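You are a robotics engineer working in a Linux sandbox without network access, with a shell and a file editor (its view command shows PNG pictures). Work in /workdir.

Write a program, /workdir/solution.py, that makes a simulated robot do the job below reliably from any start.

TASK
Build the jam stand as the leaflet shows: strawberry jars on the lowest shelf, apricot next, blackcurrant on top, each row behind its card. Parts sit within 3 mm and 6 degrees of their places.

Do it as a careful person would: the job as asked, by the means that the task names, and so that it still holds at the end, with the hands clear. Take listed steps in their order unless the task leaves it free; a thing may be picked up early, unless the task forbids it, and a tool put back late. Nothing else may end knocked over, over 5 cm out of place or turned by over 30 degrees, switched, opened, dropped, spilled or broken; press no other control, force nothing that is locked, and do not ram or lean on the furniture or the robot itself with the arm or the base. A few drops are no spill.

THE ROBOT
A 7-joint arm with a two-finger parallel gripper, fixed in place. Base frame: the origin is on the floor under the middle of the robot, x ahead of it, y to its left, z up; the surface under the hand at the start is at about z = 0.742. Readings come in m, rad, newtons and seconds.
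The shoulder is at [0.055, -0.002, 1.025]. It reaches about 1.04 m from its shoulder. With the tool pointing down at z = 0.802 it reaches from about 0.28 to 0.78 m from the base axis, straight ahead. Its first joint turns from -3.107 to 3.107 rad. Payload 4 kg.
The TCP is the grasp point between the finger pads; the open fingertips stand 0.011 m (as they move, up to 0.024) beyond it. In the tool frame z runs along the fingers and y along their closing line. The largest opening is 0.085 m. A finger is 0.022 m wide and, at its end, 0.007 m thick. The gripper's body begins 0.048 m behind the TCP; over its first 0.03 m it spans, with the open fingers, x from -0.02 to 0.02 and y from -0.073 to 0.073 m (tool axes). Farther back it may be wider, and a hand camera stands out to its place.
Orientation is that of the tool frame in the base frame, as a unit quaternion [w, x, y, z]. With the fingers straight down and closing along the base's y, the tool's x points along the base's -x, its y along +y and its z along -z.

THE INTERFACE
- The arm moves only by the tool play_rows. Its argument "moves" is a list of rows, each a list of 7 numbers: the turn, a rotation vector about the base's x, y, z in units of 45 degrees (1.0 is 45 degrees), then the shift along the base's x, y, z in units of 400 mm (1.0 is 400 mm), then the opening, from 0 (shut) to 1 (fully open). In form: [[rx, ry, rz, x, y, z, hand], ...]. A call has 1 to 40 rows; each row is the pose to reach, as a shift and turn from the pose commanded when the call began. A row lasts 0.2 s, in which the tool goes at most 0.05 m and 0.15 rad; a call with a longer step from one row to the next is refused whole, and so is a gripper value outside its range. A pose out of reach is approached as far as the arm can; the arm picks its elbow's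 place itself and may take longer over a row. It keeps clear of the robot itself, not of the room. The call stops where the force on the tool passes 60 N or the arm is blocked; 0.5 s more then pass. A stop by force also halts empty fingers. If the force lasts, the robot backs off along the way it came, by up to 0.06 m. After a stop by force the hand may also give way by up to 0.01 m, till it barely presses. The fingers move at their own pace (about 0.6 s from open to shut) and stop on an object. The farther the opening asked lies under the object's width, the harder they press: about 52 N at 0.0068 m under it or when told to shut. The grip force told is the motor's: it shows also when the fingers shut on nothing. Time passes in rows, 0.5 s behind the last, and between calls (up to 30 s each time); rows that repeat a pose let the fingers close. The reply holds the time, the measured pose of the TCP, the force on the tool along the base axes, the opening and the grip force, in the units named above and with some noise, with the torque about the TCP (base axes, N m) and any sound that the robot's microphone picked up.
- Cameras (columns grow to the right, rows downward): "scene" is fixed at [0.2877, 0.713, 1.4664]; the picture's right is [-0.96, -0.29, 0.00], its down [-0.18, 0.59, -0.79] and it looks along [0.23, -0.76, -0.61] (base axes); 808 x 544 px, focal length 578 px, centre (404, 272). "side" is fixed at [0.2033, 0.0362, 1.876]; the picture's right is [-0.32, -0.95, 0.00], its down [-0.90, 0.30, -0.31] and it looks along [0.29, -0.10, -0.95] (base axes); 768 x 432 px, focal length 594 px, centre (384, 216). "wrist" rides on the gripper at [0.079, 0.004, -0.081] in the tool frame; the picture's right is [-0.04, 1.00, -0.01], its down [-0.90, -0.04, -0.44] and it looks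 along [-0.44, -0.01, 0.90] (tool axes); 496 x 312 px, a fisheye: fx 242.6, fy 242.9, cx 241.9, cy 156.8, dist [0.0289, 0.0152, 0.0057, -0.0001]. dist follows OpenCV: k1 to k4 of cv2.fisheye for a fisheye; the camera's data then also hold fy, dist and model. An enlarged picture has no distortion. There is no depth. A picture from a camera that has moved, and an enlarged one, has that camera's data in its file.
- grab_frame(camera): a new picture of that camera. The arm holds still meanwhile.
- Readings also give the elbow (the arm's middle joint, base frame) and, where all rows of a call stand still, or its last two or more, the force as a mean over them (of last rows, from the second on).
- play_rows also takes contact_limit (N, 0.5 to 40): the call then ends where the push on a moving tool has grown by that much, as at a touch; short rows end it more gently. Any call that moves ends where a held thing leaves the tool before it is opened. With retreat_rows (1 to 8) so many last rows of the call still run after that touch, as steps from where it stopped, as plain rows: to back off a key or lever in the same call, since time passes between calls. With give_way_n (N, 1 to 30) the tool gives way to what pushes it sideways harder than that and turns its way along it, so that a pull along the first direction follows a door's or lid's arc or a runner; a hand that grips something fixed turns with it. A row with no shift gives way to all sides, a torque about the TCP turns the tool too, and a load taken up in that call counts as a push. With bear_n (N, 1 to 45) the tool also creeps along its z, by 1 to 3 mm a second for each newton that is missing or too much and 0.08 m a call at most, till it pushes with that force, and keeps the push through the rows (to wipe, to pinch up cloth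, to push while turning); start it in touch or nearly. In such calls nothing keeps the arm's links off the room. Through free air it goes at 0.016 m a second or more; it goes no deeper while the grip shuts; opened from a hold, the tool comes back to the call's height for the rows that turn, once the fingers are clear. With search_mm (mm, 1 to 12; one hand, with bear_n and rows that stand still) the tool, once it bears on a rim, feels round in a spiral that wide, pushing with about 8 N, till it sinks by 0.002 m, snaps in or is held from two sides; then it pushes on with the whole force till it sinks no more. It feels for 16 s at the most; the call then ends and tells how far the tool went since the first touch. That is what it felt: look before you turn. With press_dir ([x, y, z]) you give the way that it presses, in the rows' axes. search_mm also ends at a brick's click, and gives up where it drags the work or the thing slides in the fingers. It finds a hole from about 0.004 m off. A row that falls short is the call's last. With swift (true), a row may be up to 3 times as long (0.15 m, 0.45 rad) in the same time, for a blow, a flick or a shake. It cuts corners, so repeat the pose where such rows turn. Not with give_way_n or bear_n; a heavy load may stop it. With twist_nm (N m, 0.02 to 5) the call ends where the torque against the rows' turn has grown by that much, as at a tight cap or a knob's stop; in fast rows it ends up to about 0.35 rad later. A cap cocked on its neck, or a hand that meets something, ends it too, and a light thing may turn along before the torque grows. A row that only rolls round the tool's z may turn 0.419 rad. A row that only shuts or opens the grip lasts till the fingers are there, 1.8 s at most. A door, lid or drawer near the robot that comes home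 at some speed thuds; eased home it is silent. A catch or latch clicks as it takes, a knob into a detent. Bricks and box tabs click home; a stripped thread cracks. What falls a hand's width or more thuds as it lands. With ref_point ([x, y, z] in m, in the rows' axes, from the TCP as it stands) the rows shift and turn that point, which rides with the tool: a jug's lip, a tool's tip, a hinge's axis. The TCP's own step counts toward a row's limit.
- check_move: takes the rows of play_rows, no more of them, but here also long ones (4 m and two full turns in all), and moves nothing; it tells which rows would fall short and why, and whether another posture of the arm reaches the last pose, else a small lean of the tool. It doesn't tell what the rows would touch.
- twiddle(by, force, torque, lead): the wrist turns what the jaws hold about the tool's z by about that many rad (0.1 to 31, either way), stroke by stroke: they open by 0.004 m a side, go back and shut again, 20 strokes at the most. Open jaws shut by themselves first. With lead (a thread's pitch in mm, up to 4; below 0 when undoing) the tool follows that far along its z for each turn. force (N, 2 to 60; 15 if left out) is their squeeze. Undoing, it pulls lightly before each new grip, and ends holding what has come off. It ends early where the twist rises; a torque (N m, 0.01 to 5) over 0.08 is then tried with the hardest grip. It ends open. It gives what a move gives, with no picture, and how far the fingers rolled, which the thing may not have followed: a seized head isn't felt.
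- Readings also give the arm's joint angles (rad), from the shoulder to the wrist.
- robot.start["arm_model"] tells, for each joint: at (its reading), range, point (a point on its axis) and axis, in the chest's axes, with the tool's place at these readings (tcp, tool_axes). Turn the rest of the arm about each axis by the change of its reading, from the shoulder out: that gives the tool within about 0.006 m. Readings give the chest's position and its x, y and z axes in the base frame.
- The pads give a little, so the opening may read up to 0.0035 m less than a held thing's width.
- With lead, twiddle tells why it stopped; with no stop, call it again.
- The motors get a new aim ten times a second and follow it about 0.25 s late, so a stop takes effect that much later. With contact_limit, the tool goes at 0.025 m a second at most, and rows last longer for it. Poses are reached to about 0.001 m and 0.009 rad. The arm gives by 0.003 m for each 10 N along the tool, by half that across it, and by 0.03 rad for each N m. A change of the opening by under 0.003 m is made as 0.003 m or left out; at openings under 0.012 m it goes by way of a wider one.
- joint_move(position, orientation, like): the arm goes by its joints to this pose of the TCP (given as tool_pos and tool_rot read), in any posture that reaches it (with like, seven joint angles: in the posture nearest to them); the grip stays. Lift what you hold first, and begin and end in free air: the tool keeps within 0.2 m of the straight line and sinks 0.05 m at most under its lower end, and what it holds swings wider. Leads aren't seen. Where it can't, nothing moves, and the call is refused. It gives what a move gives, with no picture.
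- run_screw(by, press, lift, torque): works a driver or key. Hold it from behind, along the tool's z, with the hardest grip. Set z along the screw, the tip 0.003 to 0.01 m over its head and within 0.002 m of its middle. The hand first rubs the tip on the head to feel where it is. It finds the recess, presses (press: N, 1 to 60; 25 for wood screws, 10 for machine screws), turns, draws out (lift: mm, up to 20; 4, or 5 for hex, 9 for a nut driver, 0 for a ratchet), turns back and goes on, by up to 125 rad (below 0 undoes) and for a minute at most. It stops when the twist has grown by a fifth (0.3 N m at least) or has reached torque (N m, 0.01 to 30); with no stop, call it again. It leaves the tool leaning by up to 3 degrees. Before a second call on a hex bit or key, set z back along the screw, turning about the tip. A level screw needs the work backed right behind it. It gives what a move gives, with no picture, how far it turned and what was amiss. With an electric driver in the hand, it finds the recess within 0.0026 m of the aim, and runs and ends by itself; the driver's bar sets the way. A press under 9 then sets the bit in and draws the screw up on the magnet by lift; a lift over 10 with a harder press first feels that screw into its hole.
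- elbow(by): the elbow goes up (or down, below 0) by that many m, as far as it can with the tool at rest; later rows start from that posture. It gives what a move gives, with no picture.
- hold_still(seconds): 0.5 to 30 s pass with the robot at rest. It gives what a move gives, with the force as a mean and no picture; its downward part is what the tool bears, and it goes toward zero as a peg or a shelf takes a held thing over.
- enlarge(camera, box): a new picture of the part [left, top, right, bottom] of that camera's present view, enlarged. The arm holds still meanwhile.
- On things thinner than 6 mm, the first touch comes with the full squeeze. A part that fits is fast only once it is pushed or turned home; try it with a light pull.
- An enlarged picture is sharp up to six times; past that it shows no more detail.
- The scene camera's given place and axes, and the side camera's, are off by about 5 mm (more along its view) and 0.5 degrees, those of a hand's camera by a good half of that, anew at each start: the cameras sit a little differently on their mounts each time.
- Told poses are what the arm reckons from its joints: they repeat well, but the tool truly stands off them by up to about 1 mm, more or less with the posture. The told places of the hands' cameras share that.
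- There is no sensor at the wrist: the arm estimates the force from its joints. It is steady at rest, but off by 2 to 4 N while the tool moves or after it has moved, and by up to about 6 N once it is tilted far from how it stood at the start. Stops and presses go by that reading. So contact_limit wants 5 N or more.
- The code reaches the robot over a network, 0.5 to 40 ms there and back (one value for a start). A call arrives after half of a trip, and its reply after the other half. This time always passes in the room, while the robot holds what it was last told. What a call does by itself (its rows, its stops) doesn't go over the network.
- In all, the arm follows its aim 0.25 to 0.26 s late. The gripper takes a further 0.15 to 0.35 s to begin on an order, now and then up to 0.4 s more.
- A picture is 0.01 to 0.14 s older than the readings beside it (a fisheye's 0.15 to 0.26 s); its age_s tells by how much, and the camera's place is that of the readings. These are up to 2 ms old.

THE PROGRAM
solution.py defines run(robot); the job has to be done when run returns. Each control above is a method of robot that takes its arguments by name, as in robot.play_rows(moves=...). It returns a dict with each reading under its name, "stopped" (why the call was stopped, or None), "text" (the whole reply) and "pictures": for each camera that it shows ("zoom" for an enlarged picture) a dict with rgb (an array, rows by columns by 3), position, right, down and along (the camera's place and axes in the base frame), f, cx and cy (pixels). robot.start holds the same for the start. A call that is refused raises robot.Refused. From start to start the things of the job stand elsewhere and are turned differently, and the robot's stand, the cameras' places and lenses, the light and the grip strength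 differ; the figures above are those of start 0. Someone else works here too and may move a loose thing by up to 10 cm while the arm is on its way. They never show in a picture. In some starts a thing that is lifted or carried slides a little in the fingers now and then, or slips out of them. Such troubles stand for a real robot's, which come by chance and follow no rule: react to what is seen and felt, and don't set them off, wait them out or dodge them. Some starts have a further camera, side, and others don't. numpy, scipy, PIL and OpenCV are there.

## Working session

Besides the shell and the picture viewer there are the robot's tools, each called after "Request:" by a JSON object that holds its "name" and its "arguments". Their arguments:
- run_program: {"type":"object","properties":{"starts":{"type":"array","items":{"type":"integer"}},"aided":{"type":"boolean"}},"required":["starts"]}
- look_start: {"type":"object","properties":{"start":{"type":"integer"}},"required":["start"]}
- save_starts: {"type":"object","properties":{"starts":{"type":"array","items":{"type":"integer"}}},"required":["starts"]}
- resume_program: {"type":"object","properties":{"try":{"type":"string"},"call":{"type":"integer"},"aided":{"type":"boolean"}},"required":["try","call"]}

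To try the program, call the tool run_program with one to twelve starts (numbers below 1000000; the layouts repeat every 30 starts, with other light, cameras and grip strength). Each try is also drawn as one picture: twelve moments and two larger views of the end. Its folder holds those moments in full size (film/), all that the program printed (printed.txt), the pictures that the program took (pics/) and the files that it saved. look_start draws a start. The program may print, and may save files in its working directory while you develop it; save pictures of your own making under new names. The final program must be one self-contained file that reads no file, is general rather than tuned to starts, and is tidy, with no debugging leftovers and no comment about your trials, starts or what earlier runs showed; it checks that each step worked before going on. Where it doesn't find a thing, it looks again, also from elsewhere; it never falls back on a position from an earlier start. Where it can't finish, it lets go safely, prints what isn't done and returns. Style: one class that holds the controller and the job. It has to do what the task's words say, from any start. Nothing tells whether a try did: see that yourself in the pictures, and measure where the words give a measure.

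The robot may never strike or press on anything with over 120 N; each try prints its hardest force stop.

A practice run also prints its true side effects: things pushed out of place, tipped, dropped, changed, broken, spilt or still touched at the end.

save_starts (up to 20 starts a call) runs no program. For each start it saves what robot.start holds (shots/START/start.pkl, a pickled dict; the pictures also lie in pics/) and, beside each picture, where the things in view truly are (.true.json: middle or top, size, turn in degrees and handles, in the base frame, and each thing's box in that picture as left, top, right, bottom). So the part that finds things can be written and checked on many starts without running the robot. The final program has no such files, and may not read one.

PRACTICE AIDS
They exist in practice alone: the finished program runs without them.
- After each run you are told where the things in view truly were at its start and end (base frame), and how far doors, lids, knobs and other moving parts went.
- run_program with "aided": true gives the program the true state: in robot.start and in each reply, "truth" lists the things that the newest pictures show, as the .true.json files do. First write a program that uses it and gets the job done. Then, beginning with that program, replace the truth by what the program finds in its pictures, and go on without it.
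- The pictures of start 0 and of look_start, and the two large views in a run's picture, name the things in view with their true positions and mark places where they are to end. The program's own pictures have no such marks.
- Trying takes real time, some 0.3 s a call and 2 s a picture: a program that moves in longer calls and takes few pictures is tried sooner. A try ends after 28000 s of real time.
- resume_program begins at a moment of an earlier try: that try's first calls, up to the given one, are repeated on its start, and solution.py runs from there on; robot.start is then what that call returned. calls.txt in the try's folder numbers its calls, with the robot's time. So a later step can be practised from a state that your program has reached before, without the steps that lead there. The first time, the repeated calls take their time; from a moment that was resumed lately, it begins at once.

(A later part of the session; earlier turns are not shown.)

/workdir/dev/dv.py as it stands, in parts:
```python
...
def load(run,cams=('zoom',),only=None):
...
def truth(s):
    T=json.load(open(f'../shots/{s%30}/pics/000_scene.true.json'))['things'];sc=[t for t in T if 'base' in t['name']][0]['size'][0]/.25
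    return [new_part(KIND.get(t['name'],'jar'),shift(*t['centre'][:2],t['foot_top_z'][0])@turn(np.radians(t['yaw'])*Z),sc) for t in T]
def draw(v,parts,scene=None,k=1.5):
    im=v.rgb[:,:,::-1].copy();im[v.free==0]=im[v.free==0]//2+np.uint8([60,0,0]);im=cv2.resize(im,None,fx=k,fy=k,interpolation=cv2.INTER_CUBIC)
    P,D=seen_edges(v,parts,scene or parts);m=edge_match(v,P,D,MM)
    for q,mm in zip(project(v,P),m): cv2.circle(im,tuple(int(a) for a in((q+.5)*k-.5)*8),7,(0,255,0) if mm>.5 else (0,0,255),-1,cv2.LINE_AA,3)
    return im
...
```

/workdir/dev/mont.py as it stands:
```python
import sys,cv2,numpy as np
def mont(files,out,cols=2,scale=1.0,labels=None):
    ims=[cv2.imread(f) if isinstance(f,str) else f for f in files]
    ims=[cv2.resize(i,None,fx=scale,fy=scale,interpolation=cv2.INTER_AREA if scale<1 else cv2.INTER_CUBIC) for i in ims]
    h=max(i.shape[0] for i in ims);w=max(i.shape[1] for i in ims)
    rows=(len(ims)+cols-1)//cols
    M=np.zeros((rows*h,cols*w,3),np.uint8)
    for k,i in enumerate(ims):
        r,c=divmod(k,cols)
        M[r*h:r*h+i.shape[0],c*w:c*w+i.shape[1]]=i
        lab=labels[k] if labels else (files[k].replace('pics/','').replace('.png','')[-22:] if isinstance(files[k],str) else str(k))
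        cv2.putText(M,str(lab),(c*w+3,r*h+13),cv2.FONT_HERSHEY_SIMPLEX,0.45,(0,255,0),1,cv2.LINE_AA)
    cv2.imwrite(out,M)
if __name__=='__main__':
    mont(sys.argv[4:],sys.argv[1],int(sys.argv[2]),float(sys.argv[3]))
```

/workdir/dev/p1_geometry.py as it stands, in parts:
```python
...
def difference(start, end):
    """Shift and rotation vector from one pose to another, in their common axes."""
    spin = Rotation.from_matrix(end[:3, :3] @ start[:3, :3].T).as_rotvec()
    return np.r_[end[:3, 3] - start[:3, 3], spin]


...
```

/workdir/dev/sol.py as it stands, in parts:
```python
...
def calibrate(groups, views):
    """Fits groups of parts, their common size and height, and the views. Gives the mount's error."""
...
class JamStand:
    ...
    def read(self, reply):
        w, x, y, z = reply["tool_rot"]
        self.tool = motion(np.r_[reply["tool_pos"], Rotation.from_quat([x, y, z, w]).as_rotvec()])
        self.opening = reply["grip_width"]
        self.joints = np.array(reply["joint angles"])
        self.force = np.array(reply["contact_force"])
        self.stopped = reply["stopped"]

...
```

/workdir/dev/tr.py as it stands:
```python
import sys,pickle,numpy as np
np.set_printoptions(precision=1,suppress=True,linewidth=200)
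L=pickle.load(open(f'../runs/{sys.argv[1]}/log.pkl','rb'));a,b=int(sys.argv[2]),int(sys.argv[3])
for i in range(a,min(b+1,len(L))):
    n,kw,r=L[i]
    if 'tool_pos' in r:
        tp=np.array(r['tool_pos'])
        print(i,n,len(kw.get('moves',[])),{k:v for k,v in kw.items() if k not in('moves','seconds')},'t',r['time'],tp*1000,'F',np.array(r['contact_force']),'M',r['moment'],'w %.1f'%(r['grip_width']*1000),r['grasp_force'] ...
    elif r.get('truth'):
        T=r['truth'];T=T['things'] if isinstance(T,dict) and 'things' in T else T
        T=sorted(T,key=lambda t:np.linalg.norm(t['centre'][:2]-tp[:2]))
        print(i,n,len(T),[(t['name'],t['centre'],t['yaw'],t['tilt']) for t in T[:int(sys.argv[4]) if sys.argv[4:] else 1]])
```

```bash
cd /workdir/dev; python3 tr.py 010_start2 211 222 2; echo; grep -v "base view\|scatter\|find \|trim\|changed by as" ../runs/010_start1/trace.txt | cut -c1-130 | sed -n '1,45p'; echo ...; grep -v "base view\|scatter\|find \|trim\|changed by as" ../runs/010_start1/trace.txt | cut -c1-130 | tail -42; echo; grep "poke\|cost" ../runs/010_start2/trace.txt ../runs/010_start4/trace.txt -h| cut -c1-120
```

```text
211 play_rows 12 {} t 314.1 [ 223.5 -392.6  880.7] F [-0.4  2.1 -1.2] M [-0.12, -0.04, 0.01] w 85.1 0.0 
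212 hold_still 0 {} t 315.1 [ 223.9 -392.4  880.9] F [-0.4  2.1 -1.3] M [-0.12, -0.04, 0.01] w 85.1 0.1 
213 enlarge 16 [('apricot jam jar', [0.225, -0.393, 0.758], -64.0, 0), ('apricot jam jar', [0.25, -0.259, 0.758], -111.0, 0)]
214 play_rows 3 {} t 316.4 [ 223.1 -392.7  811.6] F [-0.1  0.3 -0.6] M [0.03, 0.03, 0.05] w 58.5 0.0 
215 hold_still 0 {} t 317.4 [ 223.6 -392.5  811.9] F [-0.1  0.4 -0.7] M [0.0, 0.03, 0.03] w 58.5 0.0 
216 play_rows 1 {} t 318.1 [ 224.2 -393.6  812. ] F [-0.7  0.9 -1. ] M [-0.09, -0.1, 0.05] w 58.5 0.1 
217 hold_still 0 {} t 319.1 [ 224.2 -393.4  812. ] F [-0.7  0.8 -0.9] M [-0.09, -0.11, 0.03] w 58.5 0.1 
218 play_rows 2 {'contact_limit': 10} t 320.9 [ 224.4 -394.1  780.6] F [-0.9  1.2 -0.4] M [-0.12, -0.08, 0.1] w 58.5 0.0 
219 play_rows 1 {} t 322.0 [ 224.4 -394.1  780.6] F [-1.   1.2 -0.4] M [-0.11, -0.08, 0.1] w 34.4 0.0 
220 hold_still 0 {} t 323.0 [ 224.4 -394.1  780.6] F [-0.9  1.1 -0.4] M [-0.11, -0.08, 0.11] w 34.4 0.0 
221 enlarge 16 [('apricot jam jar', [0.209, -0.492, 0.758], -64.0, 0), ('apricot jam jar', [0.25, -0.259, 0.758], -111.0, 0)]

[25 30s] adjust 6 0.7484 1.0504 [-3.39 -0.17  2.01  3.64 -1.7  -0.12]
[25 30s] adjust 8 0.7488 1.0489 [-3.46  0.33  1.86  4.36 -1.48  0.1 ]
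[25 30s] sign [1. 1. 1.] 0.8316
[25 30s] scene camera 0.8032 [0.47 0.09 5.33 4.69 2.46 2.24]
[25 30s] jar hues [-1.43 -1.42 -1.41  0.08  0.09  0.09  0.55  0.59  0.61]
[25 30s] card hues [-1.47  0.02  0.5 ]
[25 30s] side None cost 0.39 [ 0.   19.93 49.76] pitch 0 room 12.2 27.4
[28 64s]   locate side 1 0.8 [ 0.24 -0.03 -0.59]
[34 72s]   closed 15.6 15.4 [-0.2  -0.03  0.21  1.6  -3.52 -0.08]
[34 72s]   gauge 0.81 [-0.66 -0.02  0.23 -4.2  -0.34 -0.98]
[38 78s]   gauge 0.82 [-0.65 -0.1   0.2  -3.45 -0.15  0.04]
[38 78s]   locate base 1 0.9 [0.15 0.7  1.22]
[41 82s]   poke (0, 0) left -0.0 err [ 0.25  0.03 -0.08  2.66 -3.73 -3.4 ] [ 1.4 -0.2 -0.8]
[46 87s]   locate base 1 0.88 [-0.07 -0.43 -0.96]
[46 87s]   locate side 1 0.68 [-0.36 -0.24 -2.14]
[46 87s] side None cost 1.19 [ 0.   19.93 49.76] pitch 10 room 40.0 12.0
[49 92s]   locate side 1 0.84 [ 0.1  -0.04 -1.58]
[55 100s]   closed 15.6 15.4 [ 0.25  0.3   0.09 -3.06  2.85  4.06]
[55 100s]   gauge 0.88 [-0.26 -0.07  0.29 -0.87  0.56 -4.42]
[59 108s]   gauge 0.87 [-0.91  0.06  0.73 -2.83 -0.31 -0.13]
[59 108s]   locate base 2 0.89 [-0.02  0.04 -0.62]
[65 114s]   poke (0, 0) left -0.5 err [-0.2  -0.17 -0.5  -1.69  1.62  0.86] [ 0.5 -2.9 -1.3]
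[70 120s]   locate base 2 0.88 [0.05 0.07 0.27]
[70 120s]   locate side 1 0.71 [ 0.61  0.53 -2.65]
[70 120s] shelf None cost 0.2 [ 0.    0.   15.15] pitch 0 room 17.1 25.1
[73 125s]   locate shelf 1 0.91 [-0.59  0.28  0.43]
[81 134s]   closed 61.1 61.0 [ 0.9  -0.02  0.3   7.98 -2.86  3.55]
[81 134s]   gauge 0.91 [ 0.25 -0.47 -0.08  4.14 -4.14  3.68]
[85 139s]   gauge 0.86 [ 0.38 -0.43 -0.16  3.85 -2.74  3.04]
[85 139s]   locate base 3 0.78 [  1.74   0.07 -13.65]
[86 140s]   stop None [ -0.25   0.4   11.87   0.67 -20.23   3.69]
[88 142s]   stop stopped in row 1: the force on the tool passed its limit at 60 N (the readings are from after the stop); the comm
[90 144s]   stop None [  0.88  -0.22   5.23   4.65 -14.65   0.04]
[91 145s]   poke (0, 0) left 21.0 err [ 0.13  1.17 20.97 10.27 -2.06  0.87] [-0.4 -0.4  1.5]
[94 148s]   poke (1, 0) left 21.0 err [ 0.88  1.44 20.97 16.04  0.54 -1.96] [-1.3 -1.1 -1.5]
[97 150s]   poke (-1, 0) left 21.0 err [-1.37  0.53 20.97 11.74 -0.7  -1.96] [-1.5 -1.  -1.1]
[100 153s]   poke (0, 1) left 21.2 err [ 0.16  2.35 21.17 18.86  0.41  6.51] [-0.6 -1.  -2.1]
[103 155s]   poke (0, -1) left 20.9 err [ 0.01  0.98 20.87 14.68  2.01 -1.95] [ 0.6 -1.7 -0.9]
[106 158s]   poke (1, 1) left 21.3 err [ 1.19  3.01 21.27 11.86  2.12  3.7 ] [-1.  -0.2  0.5]
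[109 160s]   poke (-1, 1) left 21.1 err [-1.53  1.77 21.07 17.52  1.9  -0.48] [ 0.3 -1.4 -0.9]
[112 163s]   poke (1, -1) left 20.8 err [ 1.22  0.76 20.77 18.86  0.42  0.86] [-0.8 -1.3 -1.1]
[115 165s]   poke (-1, -1) left 21.1 err [-1.27  0.08 21.07 14.68  2.01  0.87] [ 0.4 -0.8 -0.9]
[120 170s]   locate base 3 0.77 [-1.83 -0.31 11.96]
[120 170s]   locate shelf 1 0.27 [ -0.23  -1.01 -12.15]
[120 170s] shelf None cost 0.71 [ 0.    0.   15.15] pitch 0 room 7.3 18.8
...
[345 450s]   locate base 13 0.67 [-0.35 -0.16 -0.48]
[350 456s]   poke (0, 0) left 0.2 err [-0.4   0.19  0.24  2.21 -2.    0.41] [ 0.  -0.6  0. ]
[355 461s]   locate base 13 0.61 [ 0.18 -0.01  0.  ]
[355 461s]   locate jar 1 0.86 [ 1.3   1.4  93.42]
[355 461s] jar blackcurrant cost 0.2 [ 0.    0.   31.93] pitch 0 room 40.0 10.6
[358 466s]   locate jar 1 0.87 [  0.01   0.1  113.33]
[366 474s]   closed 41.6 41.7 [-1.29 -0.32 -0.31 -2.73 -3.68  1.96]
[366 474s]   gauge 0.72 [-1.47  0.12  2.93 -0.94 90.62 -0.18]
[370 481s]   gauge 0.74 [-1.76 -0.2   2.12  2.93 11.38  0.12]
[370 481s]   locate base 14 0.72 [-0.06  0.5   1.31]
[373 485s]   poke (0, 0) left 2.7 err [ 0.23 -0.42  2.67  0.63  0.   -5.58] [-2.1 -0.7 -1.2]
[378 490s]   locate base 14 0.63 [-0.12 -0.21 -1.97]
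[378 490s]   locate jar 1 0.85 [-0.55  0.06 39.99]
[378 490s] card strawberry cost 3.48 [-30.42   0.    29.83] pitch 0 room 6.2 4.2
[381 497s]   locate card 1 0.84 [ 0.02 -0.46 -0.72]
[389 506s]   closed 3.9 4.1 [-0.23  0.17 -0.01 -2.32  2.01 -2.53]
[389 506s]   gauge 0.0 [-5.19  0.    2.3  -0.   26.67 -0.  ]
[393 513s]   gauge 0.0 [-1.88  0.    2.34  0.01  8.22 -0.01]
[393 513s]   locate base 15 0.62 [0.53 0.09 1.43]
[396 517s]   poke (0, 0) left -5.3 err [-0.64 -0.09 -5.34 -0.46  2.    5.75] [-0.8  0.2 -0.5]
[401 522s]   locate base 15 0.62 [ 0.03 -0.16  0.23]
[401 522s]   locate card 1 0.73 [ 1.62 -4.7  14.98]
[401 522s] card apricot cost 5.5 [-30.42   0.    29.83] pitch 0 room 2.0 4.9
[404 529s]   locate card 1 0.87 [ 0.13 -0.05  4.53]
[410 535s]   closed 3.9 4.1 [-0.59  0.08  0.47 -0.69 -0.87 -0.8 ]
[410 535s]   gauge 0.0 [-0.   0.   1.5 -0.  -0.   0. ]
[414 542s]   gauge 0.63 [ -7.98  -0.06  -2.55  -0.01 -51.48   0.78]
[414 542s]   locate base 16 0.64 [ 0.32  0.06 -3.69]
[419 546s]   poke (0, 0) left 14.1 err [-0.24 -0.13 13.87 -4.63  5.87 -9.1 ] [-1.5  0.7 -0.2]
[422 549s]   poke (1, 0) left 14.2 err [-1.01 -0.35 14.25  5.08 -1.65 -3.7 ] [-1.5 -0.8 -0.7]
[425 552s]   poke (-1, 0) left 13.9 err [ 0.55 -0.96 14.2  -2.37 -8.38 -6.33] [-1.7 -1.2 -3. ]
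[428 555s]   poke (0, 1) left 13.9 err [ 0.16 -1.51 13.88 -4.85  0.26 -7.62] [-0.5  1.3 -3.1]
[431 557s]   poke (0, -1) left 13.8 err [ -0.36   0.64  13.58   0.84   5.66 -16.25] [ 0.6 -0.5 -1.1]
[434 560s]   poke (1, 1) left 14.0 err [-1.07 -1.38 13.78  1.06  5.65 -7.77] [ 0.3  1.1 -0.4]
[437 562s]   poke (-1, 1) left 13.7 err [ 1.43 -1.63 13.95  1.89 -7.13 -7.8 ] [-0.4  1.1 -1.3]
[440 565s]   poke (1, -1) left 13.9 err [-0.84  0.69 13.88 -4.85  0.26 -7.62] [-1.4 -0.4  0.5]
[443 568s]   poke (-1, -1) left 14.1 err [ 0.29  1.4  13.88  1.06  5.65 -7.77] [-0.8 -1.5 -0.5]
[448 572s]   locate base 16 0.6 [0.03 0.21 2.1 ]
[448 572s]   locate card 1 0.83 [-0.57 -2.79 19.24]
[448 572s] card blackcurrant cost 2.87 [-30.42   0.    29.83] pitch 0 room 6.2 5.8
[451 578s]   locate card 1 0.73 [-0.35  4.85  6.37]
[460 587s]   closed 0.0 4.1 [ 0.27  0.12 -0.26 -9.81 -4.92 -0.73]

[24 28s] side None cost 0.81 [ 0.   19.96 49.81] pitch 10 room 17.0 25.7
[41 83s]   poke (0, 0) left -1.2 err [-0.47  0.33 -1.09 -4.1  -0.22 -1.81] [-0.1  0.8  0.2]
[46 88s] side None cost 1.14 [ 0.   19.96 49.81] pitch 20 room 40.0 24.4
[64 114s]   poke (0, 0) left 0.8 err [0.21 0.88 0.78 2.35 0.23 0.82] [0.7 2.2 0.9]
[69 119s] shelf None cost 1.48 [ 0.    0.   15.15] pitch 0 room 5.2 25.1
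[88 152s]   poke (0, 0) left 0.0 err [-0.51 -0.4   0.02  6.89  8.91  2.06] [0.1 0.4 0.7]
[93 156s] shelf None cost 3.96 [ 0.    0.   15.15] pitch 0 room 1.7 18.8
[109 183s]   poke (0, 0) left 0.0 err [-0.27  0.02  0.03  3.37  3.09  3.  ] [-1.   1.  -1.1]
[114 187s] shelf None cost 0.41 [ 0.    0.   15.15] pitch 0 room 40.0 18.8
[132 213s]   poke (0, 0) left 0.4 err [-0.67  0.23  0.43  4.06 -1.56 -5.66] [-0.9  2.5 -0.8]
[137 218s] jar strawberry cost 0.31 [ 0.    0.   31.96] pitch 0 room 30.6 10.6
[157 244s]   poke (0, 0) left 0.3 err [ 0.12  0.91  0.28 -5.26 -1.06 -0.35] [-1.9 -0.3  0. ]
[162 249s] jar strawberry cost 0.58 [ 0.    0.   31.96] pitch 0 room 22.9 7.1
[182 275s]   poke (0, 0) left 0.9 err [-0.12  0.44  0.86 -6.31  1.97  5.2 ] [-1.4 -0.6 -0.6]
[187 279s] jar strawberry cost 0.61 [ 0.    0.   31.96] pitch 0 room 33.1 7.0
[205 304s]   poke (0, 0) left 0.3 err [ 0.24  0.83  0.26  3.74  1.54 -2.34] [0.1 1.  0.5]
[210 309s] jar apricot cost 0.19 [ 0.    0.   31.96] pitch 0 room 40.0 10.6
[24 30s] side None cost 4.79 [ 0.   40.8  61.39] pitch 50 room 26.2 16.4
[40 83s]   poke (0, 0) left 0.1 err [-0.3   0.3   0.07  0.42  3.14  0.08] [ 0.6 -2.1  4.9]
[45 89s] side None cost 0.31 [ 0.   20.4  50.65] pitch 0 room 40.0 28.0
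[61 111s]   poke (0, 0) left 0.0 err [ 0.42  0.3  -0.12  6.06 -3.4   5.83] [-0.1 -0.5  0.5]
[66 117s] shelf None cost 0.2 [ 0.    0.   15.22] pitch 0 room 20.7 25.6
```

```bash
cd /workdir/dev; cat > sv.py <<'E'
from dv import *
run='../runs/'+sys.argv[1];ns=[int(a) for a in sys.argv[3:]]
V,L=load(run,only=ns);S=pickle.load(open(run+'/states.pkl','rb'));ims=[]
for v in V:
    if sys.argv[2]=='raw' or v.n not in S: ims.append(v.rgb[:,:,::-1].copy());continue
    st=pickle.loads(S[v.n]);v.pose=v.told@st['mount']
    if st['load']: st['load'].pose=st['tool']@st['held']
    ims.append(draw(v,st['scene'],k=1))
mont(ims,'a.png',3,1,[v.n for v in V])
E
python3 sv.py 010_start0 raw 34 80 172 176 195 186
```

```text
(no output)
```

View /workdir/dev/a.png

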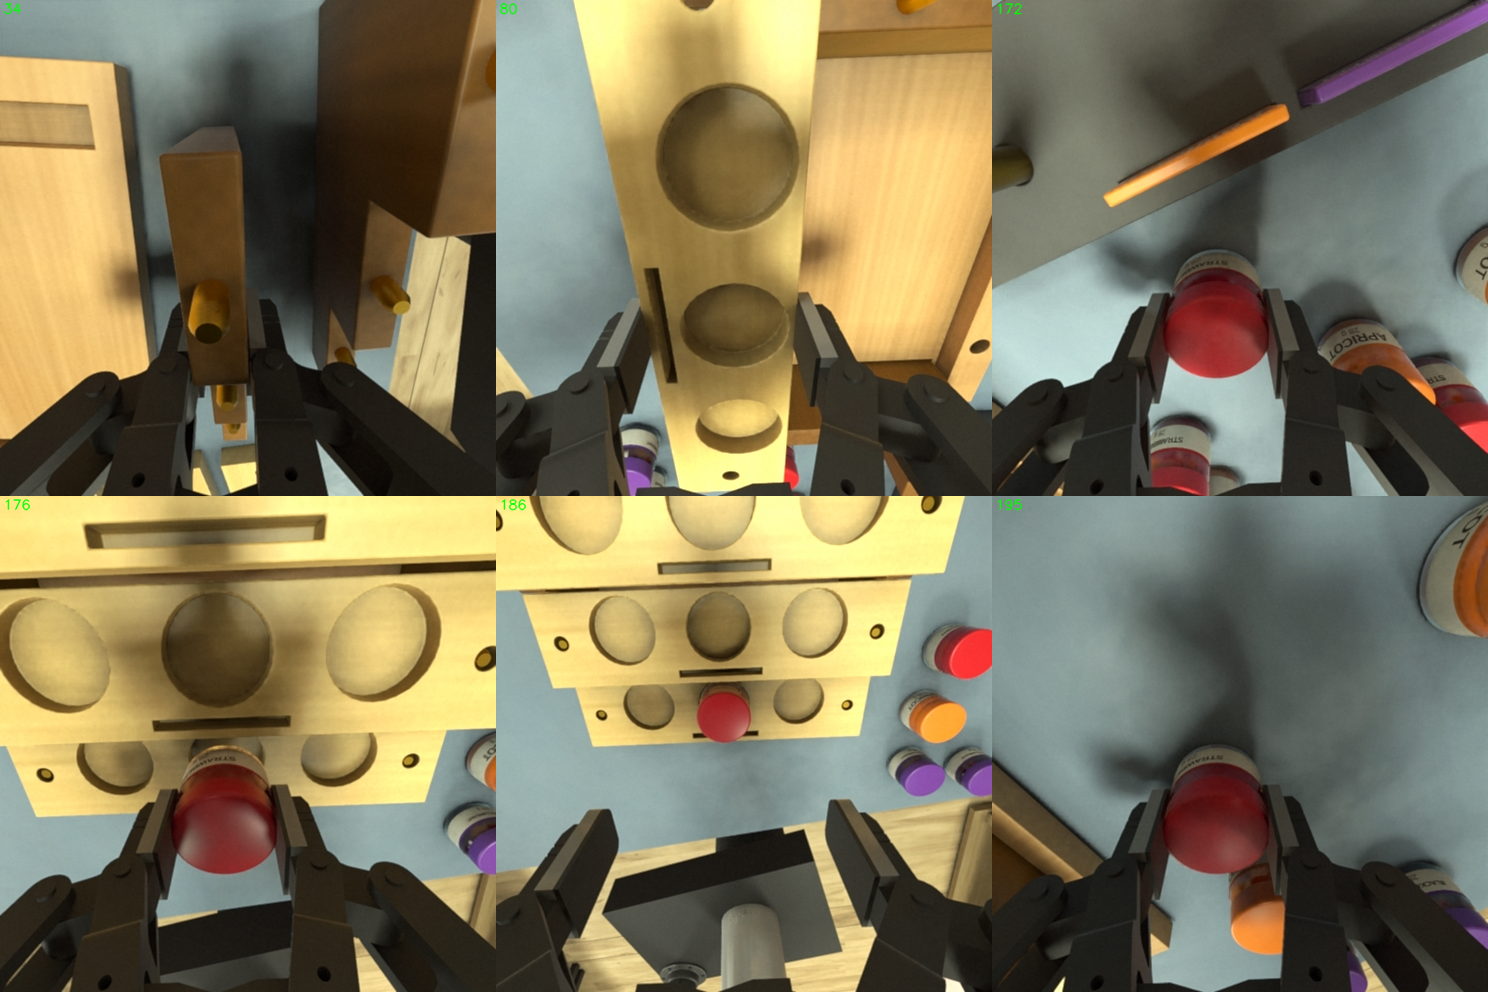

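```bash
cd /workdir/dev; python3 - <<'E'
from dv import *
V,L=load('../runs/010_start1',only=[366,370,389,393,414,451])
V+=load('../runs/010_start0',only=[172,176])[0]
mont([cv2.resize(v.rgb[200:420,130:350,::-1],None,fx=1.8,fy=1.8,interpolation=cv2.INTER_CUBIC) if v.n!=451 else cv2.resize(v.rgb[:,:,::-1],(396,396)) for v in V],'a.png',4,1,[v.n for v in V])
E
python3 tr.py 010_start1 402 414 3 | cut -c1-220
```

```text
402 play_rows 11 {} t 527.6 [ 612.5 -294.2  903. ] F [ 0.1 -1.   0.5] M [0.16, 0.08, -0.04] w 85.3 0.0 
403 hold_still 0 {} t 528.6 [ 612.1 -294.3  902.5] F [ 0.2 -1.1  0.2] M [0.17, 0.09, -0.03] w 85.3 0.1 
404 enlarge 16 [('flavour card', [0.599, -0.267, 0.775], 115.0, 0), ('sign post', [0.594, -0.203, 0.843], -70.0, 0), ('sign post', [0.572, -0.155, 0.843], -31.0, 0)]
405 play_rows 4 {} t 530.6 [ 612.2 -294.6  821.7] F [-0.6 -0.4 -3.6] M [0.04, -0.08, -0.11] w 9.1 0.0 
406 hold_still 0 {} t 531.6 [ 612.2 -294.6  821.9] F [-0.5 -0.2 -3.5] M [0.01, -0.08, -0.12] w 9.1 0.2 
407 play_rows 1 {'contact_limit': 10} t 532.9 [ 612.  -294.6  801.8] F [-0.9  0.2 -1. ] M [0.0, -0.19, 0.08] w 9.1 0.0 
408 play_rows 1 {} t 534.0 [ 612.  -294.5  803. ] F [-1.7 -0.6 -1.2] M [0.15, -0.31, 0.05] w 3.9 55.4 
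409 hold_still 0 {} t 535.0 [ 612.  -294.5  803. ] F [-1.6 -0.6 -1.2] M [0.16, -0.3, 0.05] w 3.9 55.7 
410 enlarge 16 [('flavour card', [0.599, -0.267, 0.775], 115.0, 0), ('sign post', [0.594, -0.203, 0.843], -70.0, 0), ('sign post', [0.572, -0.155, 0.843], -31.0, 0)]
411 play_rows 3 {} t 536.3 [ 612.  -293.8  832.5] F [-0.6 -0.9 -3.2] M [0.14, -0.07, 0.0] w 3.9 55.8 
412 play_rows 16 {} t 540.5 [534.8   4.  895.1] F [-0.5  1.2 -1.2] M [-0.12, -0.12, 0.14] w 3.9 55.4 
413 hold_still 0 {} t 541.5 [535.    3.9 895.2] F [-0.5  1.5 -1.3] M [-0.17, -0.1, 0.15] w 3.9 55.0 
414 enlarge 16 [('flavour card', [0.532, 0.035, 0.867], 96.0, 0), ('jar shelf', [0.555, 0.037, 0.825], -84.0, 0), ('strawberry jam jar', [0.507, 0.034, 0.788], -149.0, 0)]
```

View /workdir/dev/a.png

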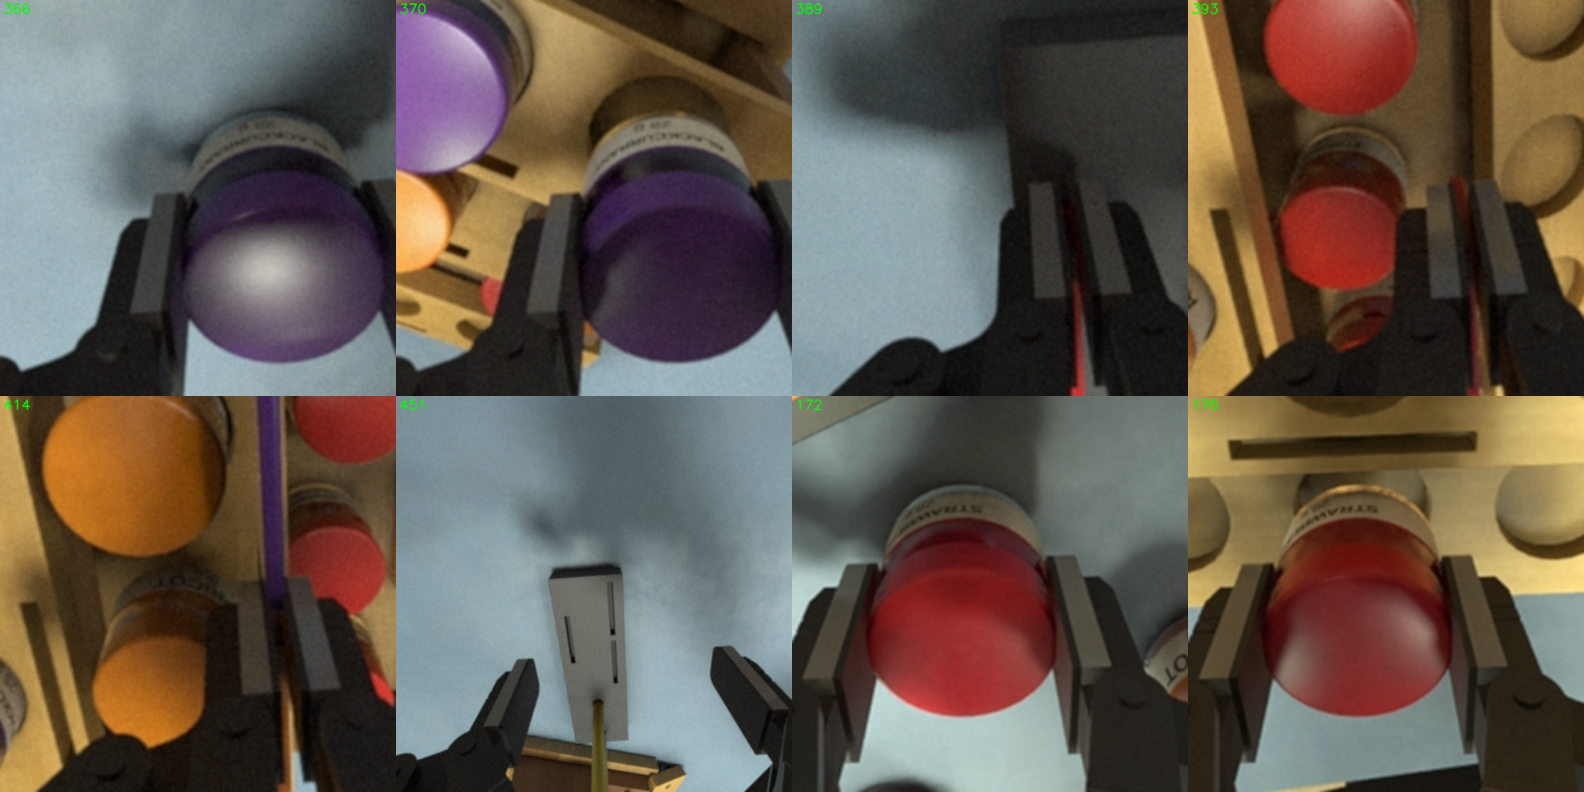

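```bash
cd /workdir/dev; export OMP_NUM_THREADS=1 OPENBLAS_NUM_THREADS=1; grep "locate base" ../runs/010_start2/trace.txt | cut -c1-70 | head -12; cat > t7.py <<'E'
from dv import *
import re
for s in map(int,sys.argv[1:]):
    run=f'../runs/010_start{s}';S=pickle.load(open(run+'/states.pkl','rb'));ns=sorted(S);tr=open(run+'/trace.txt').read()
    pre=[int(m) for m in re.findall(r'cost.*\n\[(\d+) ',tr)]
    V,L=load(run,only=ns[:8]+pre);st=pickle.loads(S[ns[8]]);sc=st['scene'][:-2]
    for v in V: v.pose=v.told@st['mount']
    G=[[p] for p in sc if p.kind not in('card','post')]
    print(s,'true',truth(s)[0].size[0],truth(s)[0].pose[2,3]);print('  ',st['size'],st['table'],difference(np.eye(4),st['mount'])*1000)
    for n in(8,10,13):
        m=calibrate(G,V[:n]);print('  ',n,sc[0].size[0],sc[0].pose[2,3],difference(np.eye(4),m)*1000)
E
python3 t7.py 0 1 > o1.txt & python3 t7.py 2 4 > o2.txt; wait; cat o1.txt o2.txt
```

```text
[38 79s]   locate base 1 0.89 [ 0.68 -0.43  2.21]
[46 88s]   locate base 1 0.88 [-0.67  0.21 -0.88]
[59 108s]   locate base 2 0.9 [ 0.12 -0.05 -2.61]
[69 119s]   locate base 2 0.89 [-0.63 -0.26  1.47]
[82 145s]   locate base 3 0.87 [-0.79 -3.49 -8.17]
[93 156s]   locate base 3 0.85 [-0.18  1.23  6.18]
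[106 179s]   locate base 4 0.9 [ 0.29 -0.16  0.24]
[114 187s]   locate base 4 0.87 [-0.38 -0.    0.09]
[129 209s]   locate base 5 0.92 [ 0.45  0.36 -0.31]
[137 218s]   locate base 5 0.89 [-0.25 -0.44  0.02]
[152 239s]   locate base 6 0.82 [ 0.02 -0.2  -0.44]
[162 249s]   locate base 6 0.8 [ 0.39 -0.02  0.98]
0 true 1.016 0.742
   1.014174216743763 0.74249428793119 [ 0.544  0.712  1.915 -0.166  4.053  1.253]
  scatter [0.149 0.043 0.206 0.178 0.245 0.384]
   8 1.0141747750153078 0.74247880755144 [ 0.484  0.702  1.95  -0.18   4.185  1.233]
  scatter [0.103 0.093 0.209 0.184 0.396 0.347]
   10 1.0144520073325103 0.7418680875839561 [0.66  0.763 2.417 0.118 3.64  1.088]
  scatter [0.09  0.104 0.206 0.172 0.388 0.293]
   13 1.014565005768597 0.7417104554247347 [ 0.67   0.65   2.664 -0.035  3.549  1.035]
1 true 1.052 0.748
   1.048883071539241 0.748834368407298 [-3.46   0.332  1.856  4.359 -1.485  0.104]
  scatter [0.115 0.064 0.181 0.164 0.131 0.361]
   8 1.0487843903965144 0.7488720699603071 [-3.5    0.516  1.766  4.769 -1.401  0.051]
  scatter [0.109 0.058 0.174 0.156 0.202 0.329]
   10 1.049007051265191 0.7488135987787845 [-3.474  0.406  1.756  4.524 -1.445  0.077]
  scatter [0.174 0.086 0.188 0.153 0.198 0.261]
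   13 1.049233411929716 0.7484418607457449 [-3.34   0.298  2.194  4.338 -1.617 -0.005]
2 true 1.052 0.737
   1.0502683097604646 0.7382760971883371 [-1.98   0.921 -1.605 -1.796 -2.074  0.617]
  scatter [0.23  0.175 0.416 0.15  0.215 0.367]
   8 1.0503012624179262 0.7382081899578448 [-1.947  0.857 -1.492 -1.9   -2.109  0.646]
  scatter [0.194 0.324 0.351 0.135 0.333 0.391]
   10 1.0509878390102672 0.7375021229038069 [-1.991  0.528 -1.026 -2.155 -2.209  0.271]
  scatter [0.18  0.288 0.341 0.14  0.356 0.337]
   13 1.0508940030182148 0.7375746634022707 [-2.022  0.454 -0.849 -2.287 -2.169  0.36 ]
4 true 1.076 0.735
   1.073653858784586 0.7354965464457179 [ 0.625 -2.597  4.525  0.689  0.938 -5.791]
  scatter [0.102 0.114 0.197 0.241 0.106 0.4  ]
   8 1.0736617795834469 0.7352923982405137 [ 0.684 -2.699  4.752  0.572  0.824 -5.797]
  scatter [0.157 0.097 0.2   0.397 0.129 0.353]
   10 1.0739196926818626 0.734285813107536 [ 0.724 -2.437  5.545  1.653  0.78  -5.888]
  scatter [0.161 0.145 0.201 0.36  0.115 0.317]
   13 1.0742095401444889 0.7341714067976424 [ 0.77  -2.369  5.558  1.849  0.702 -5.883]
```

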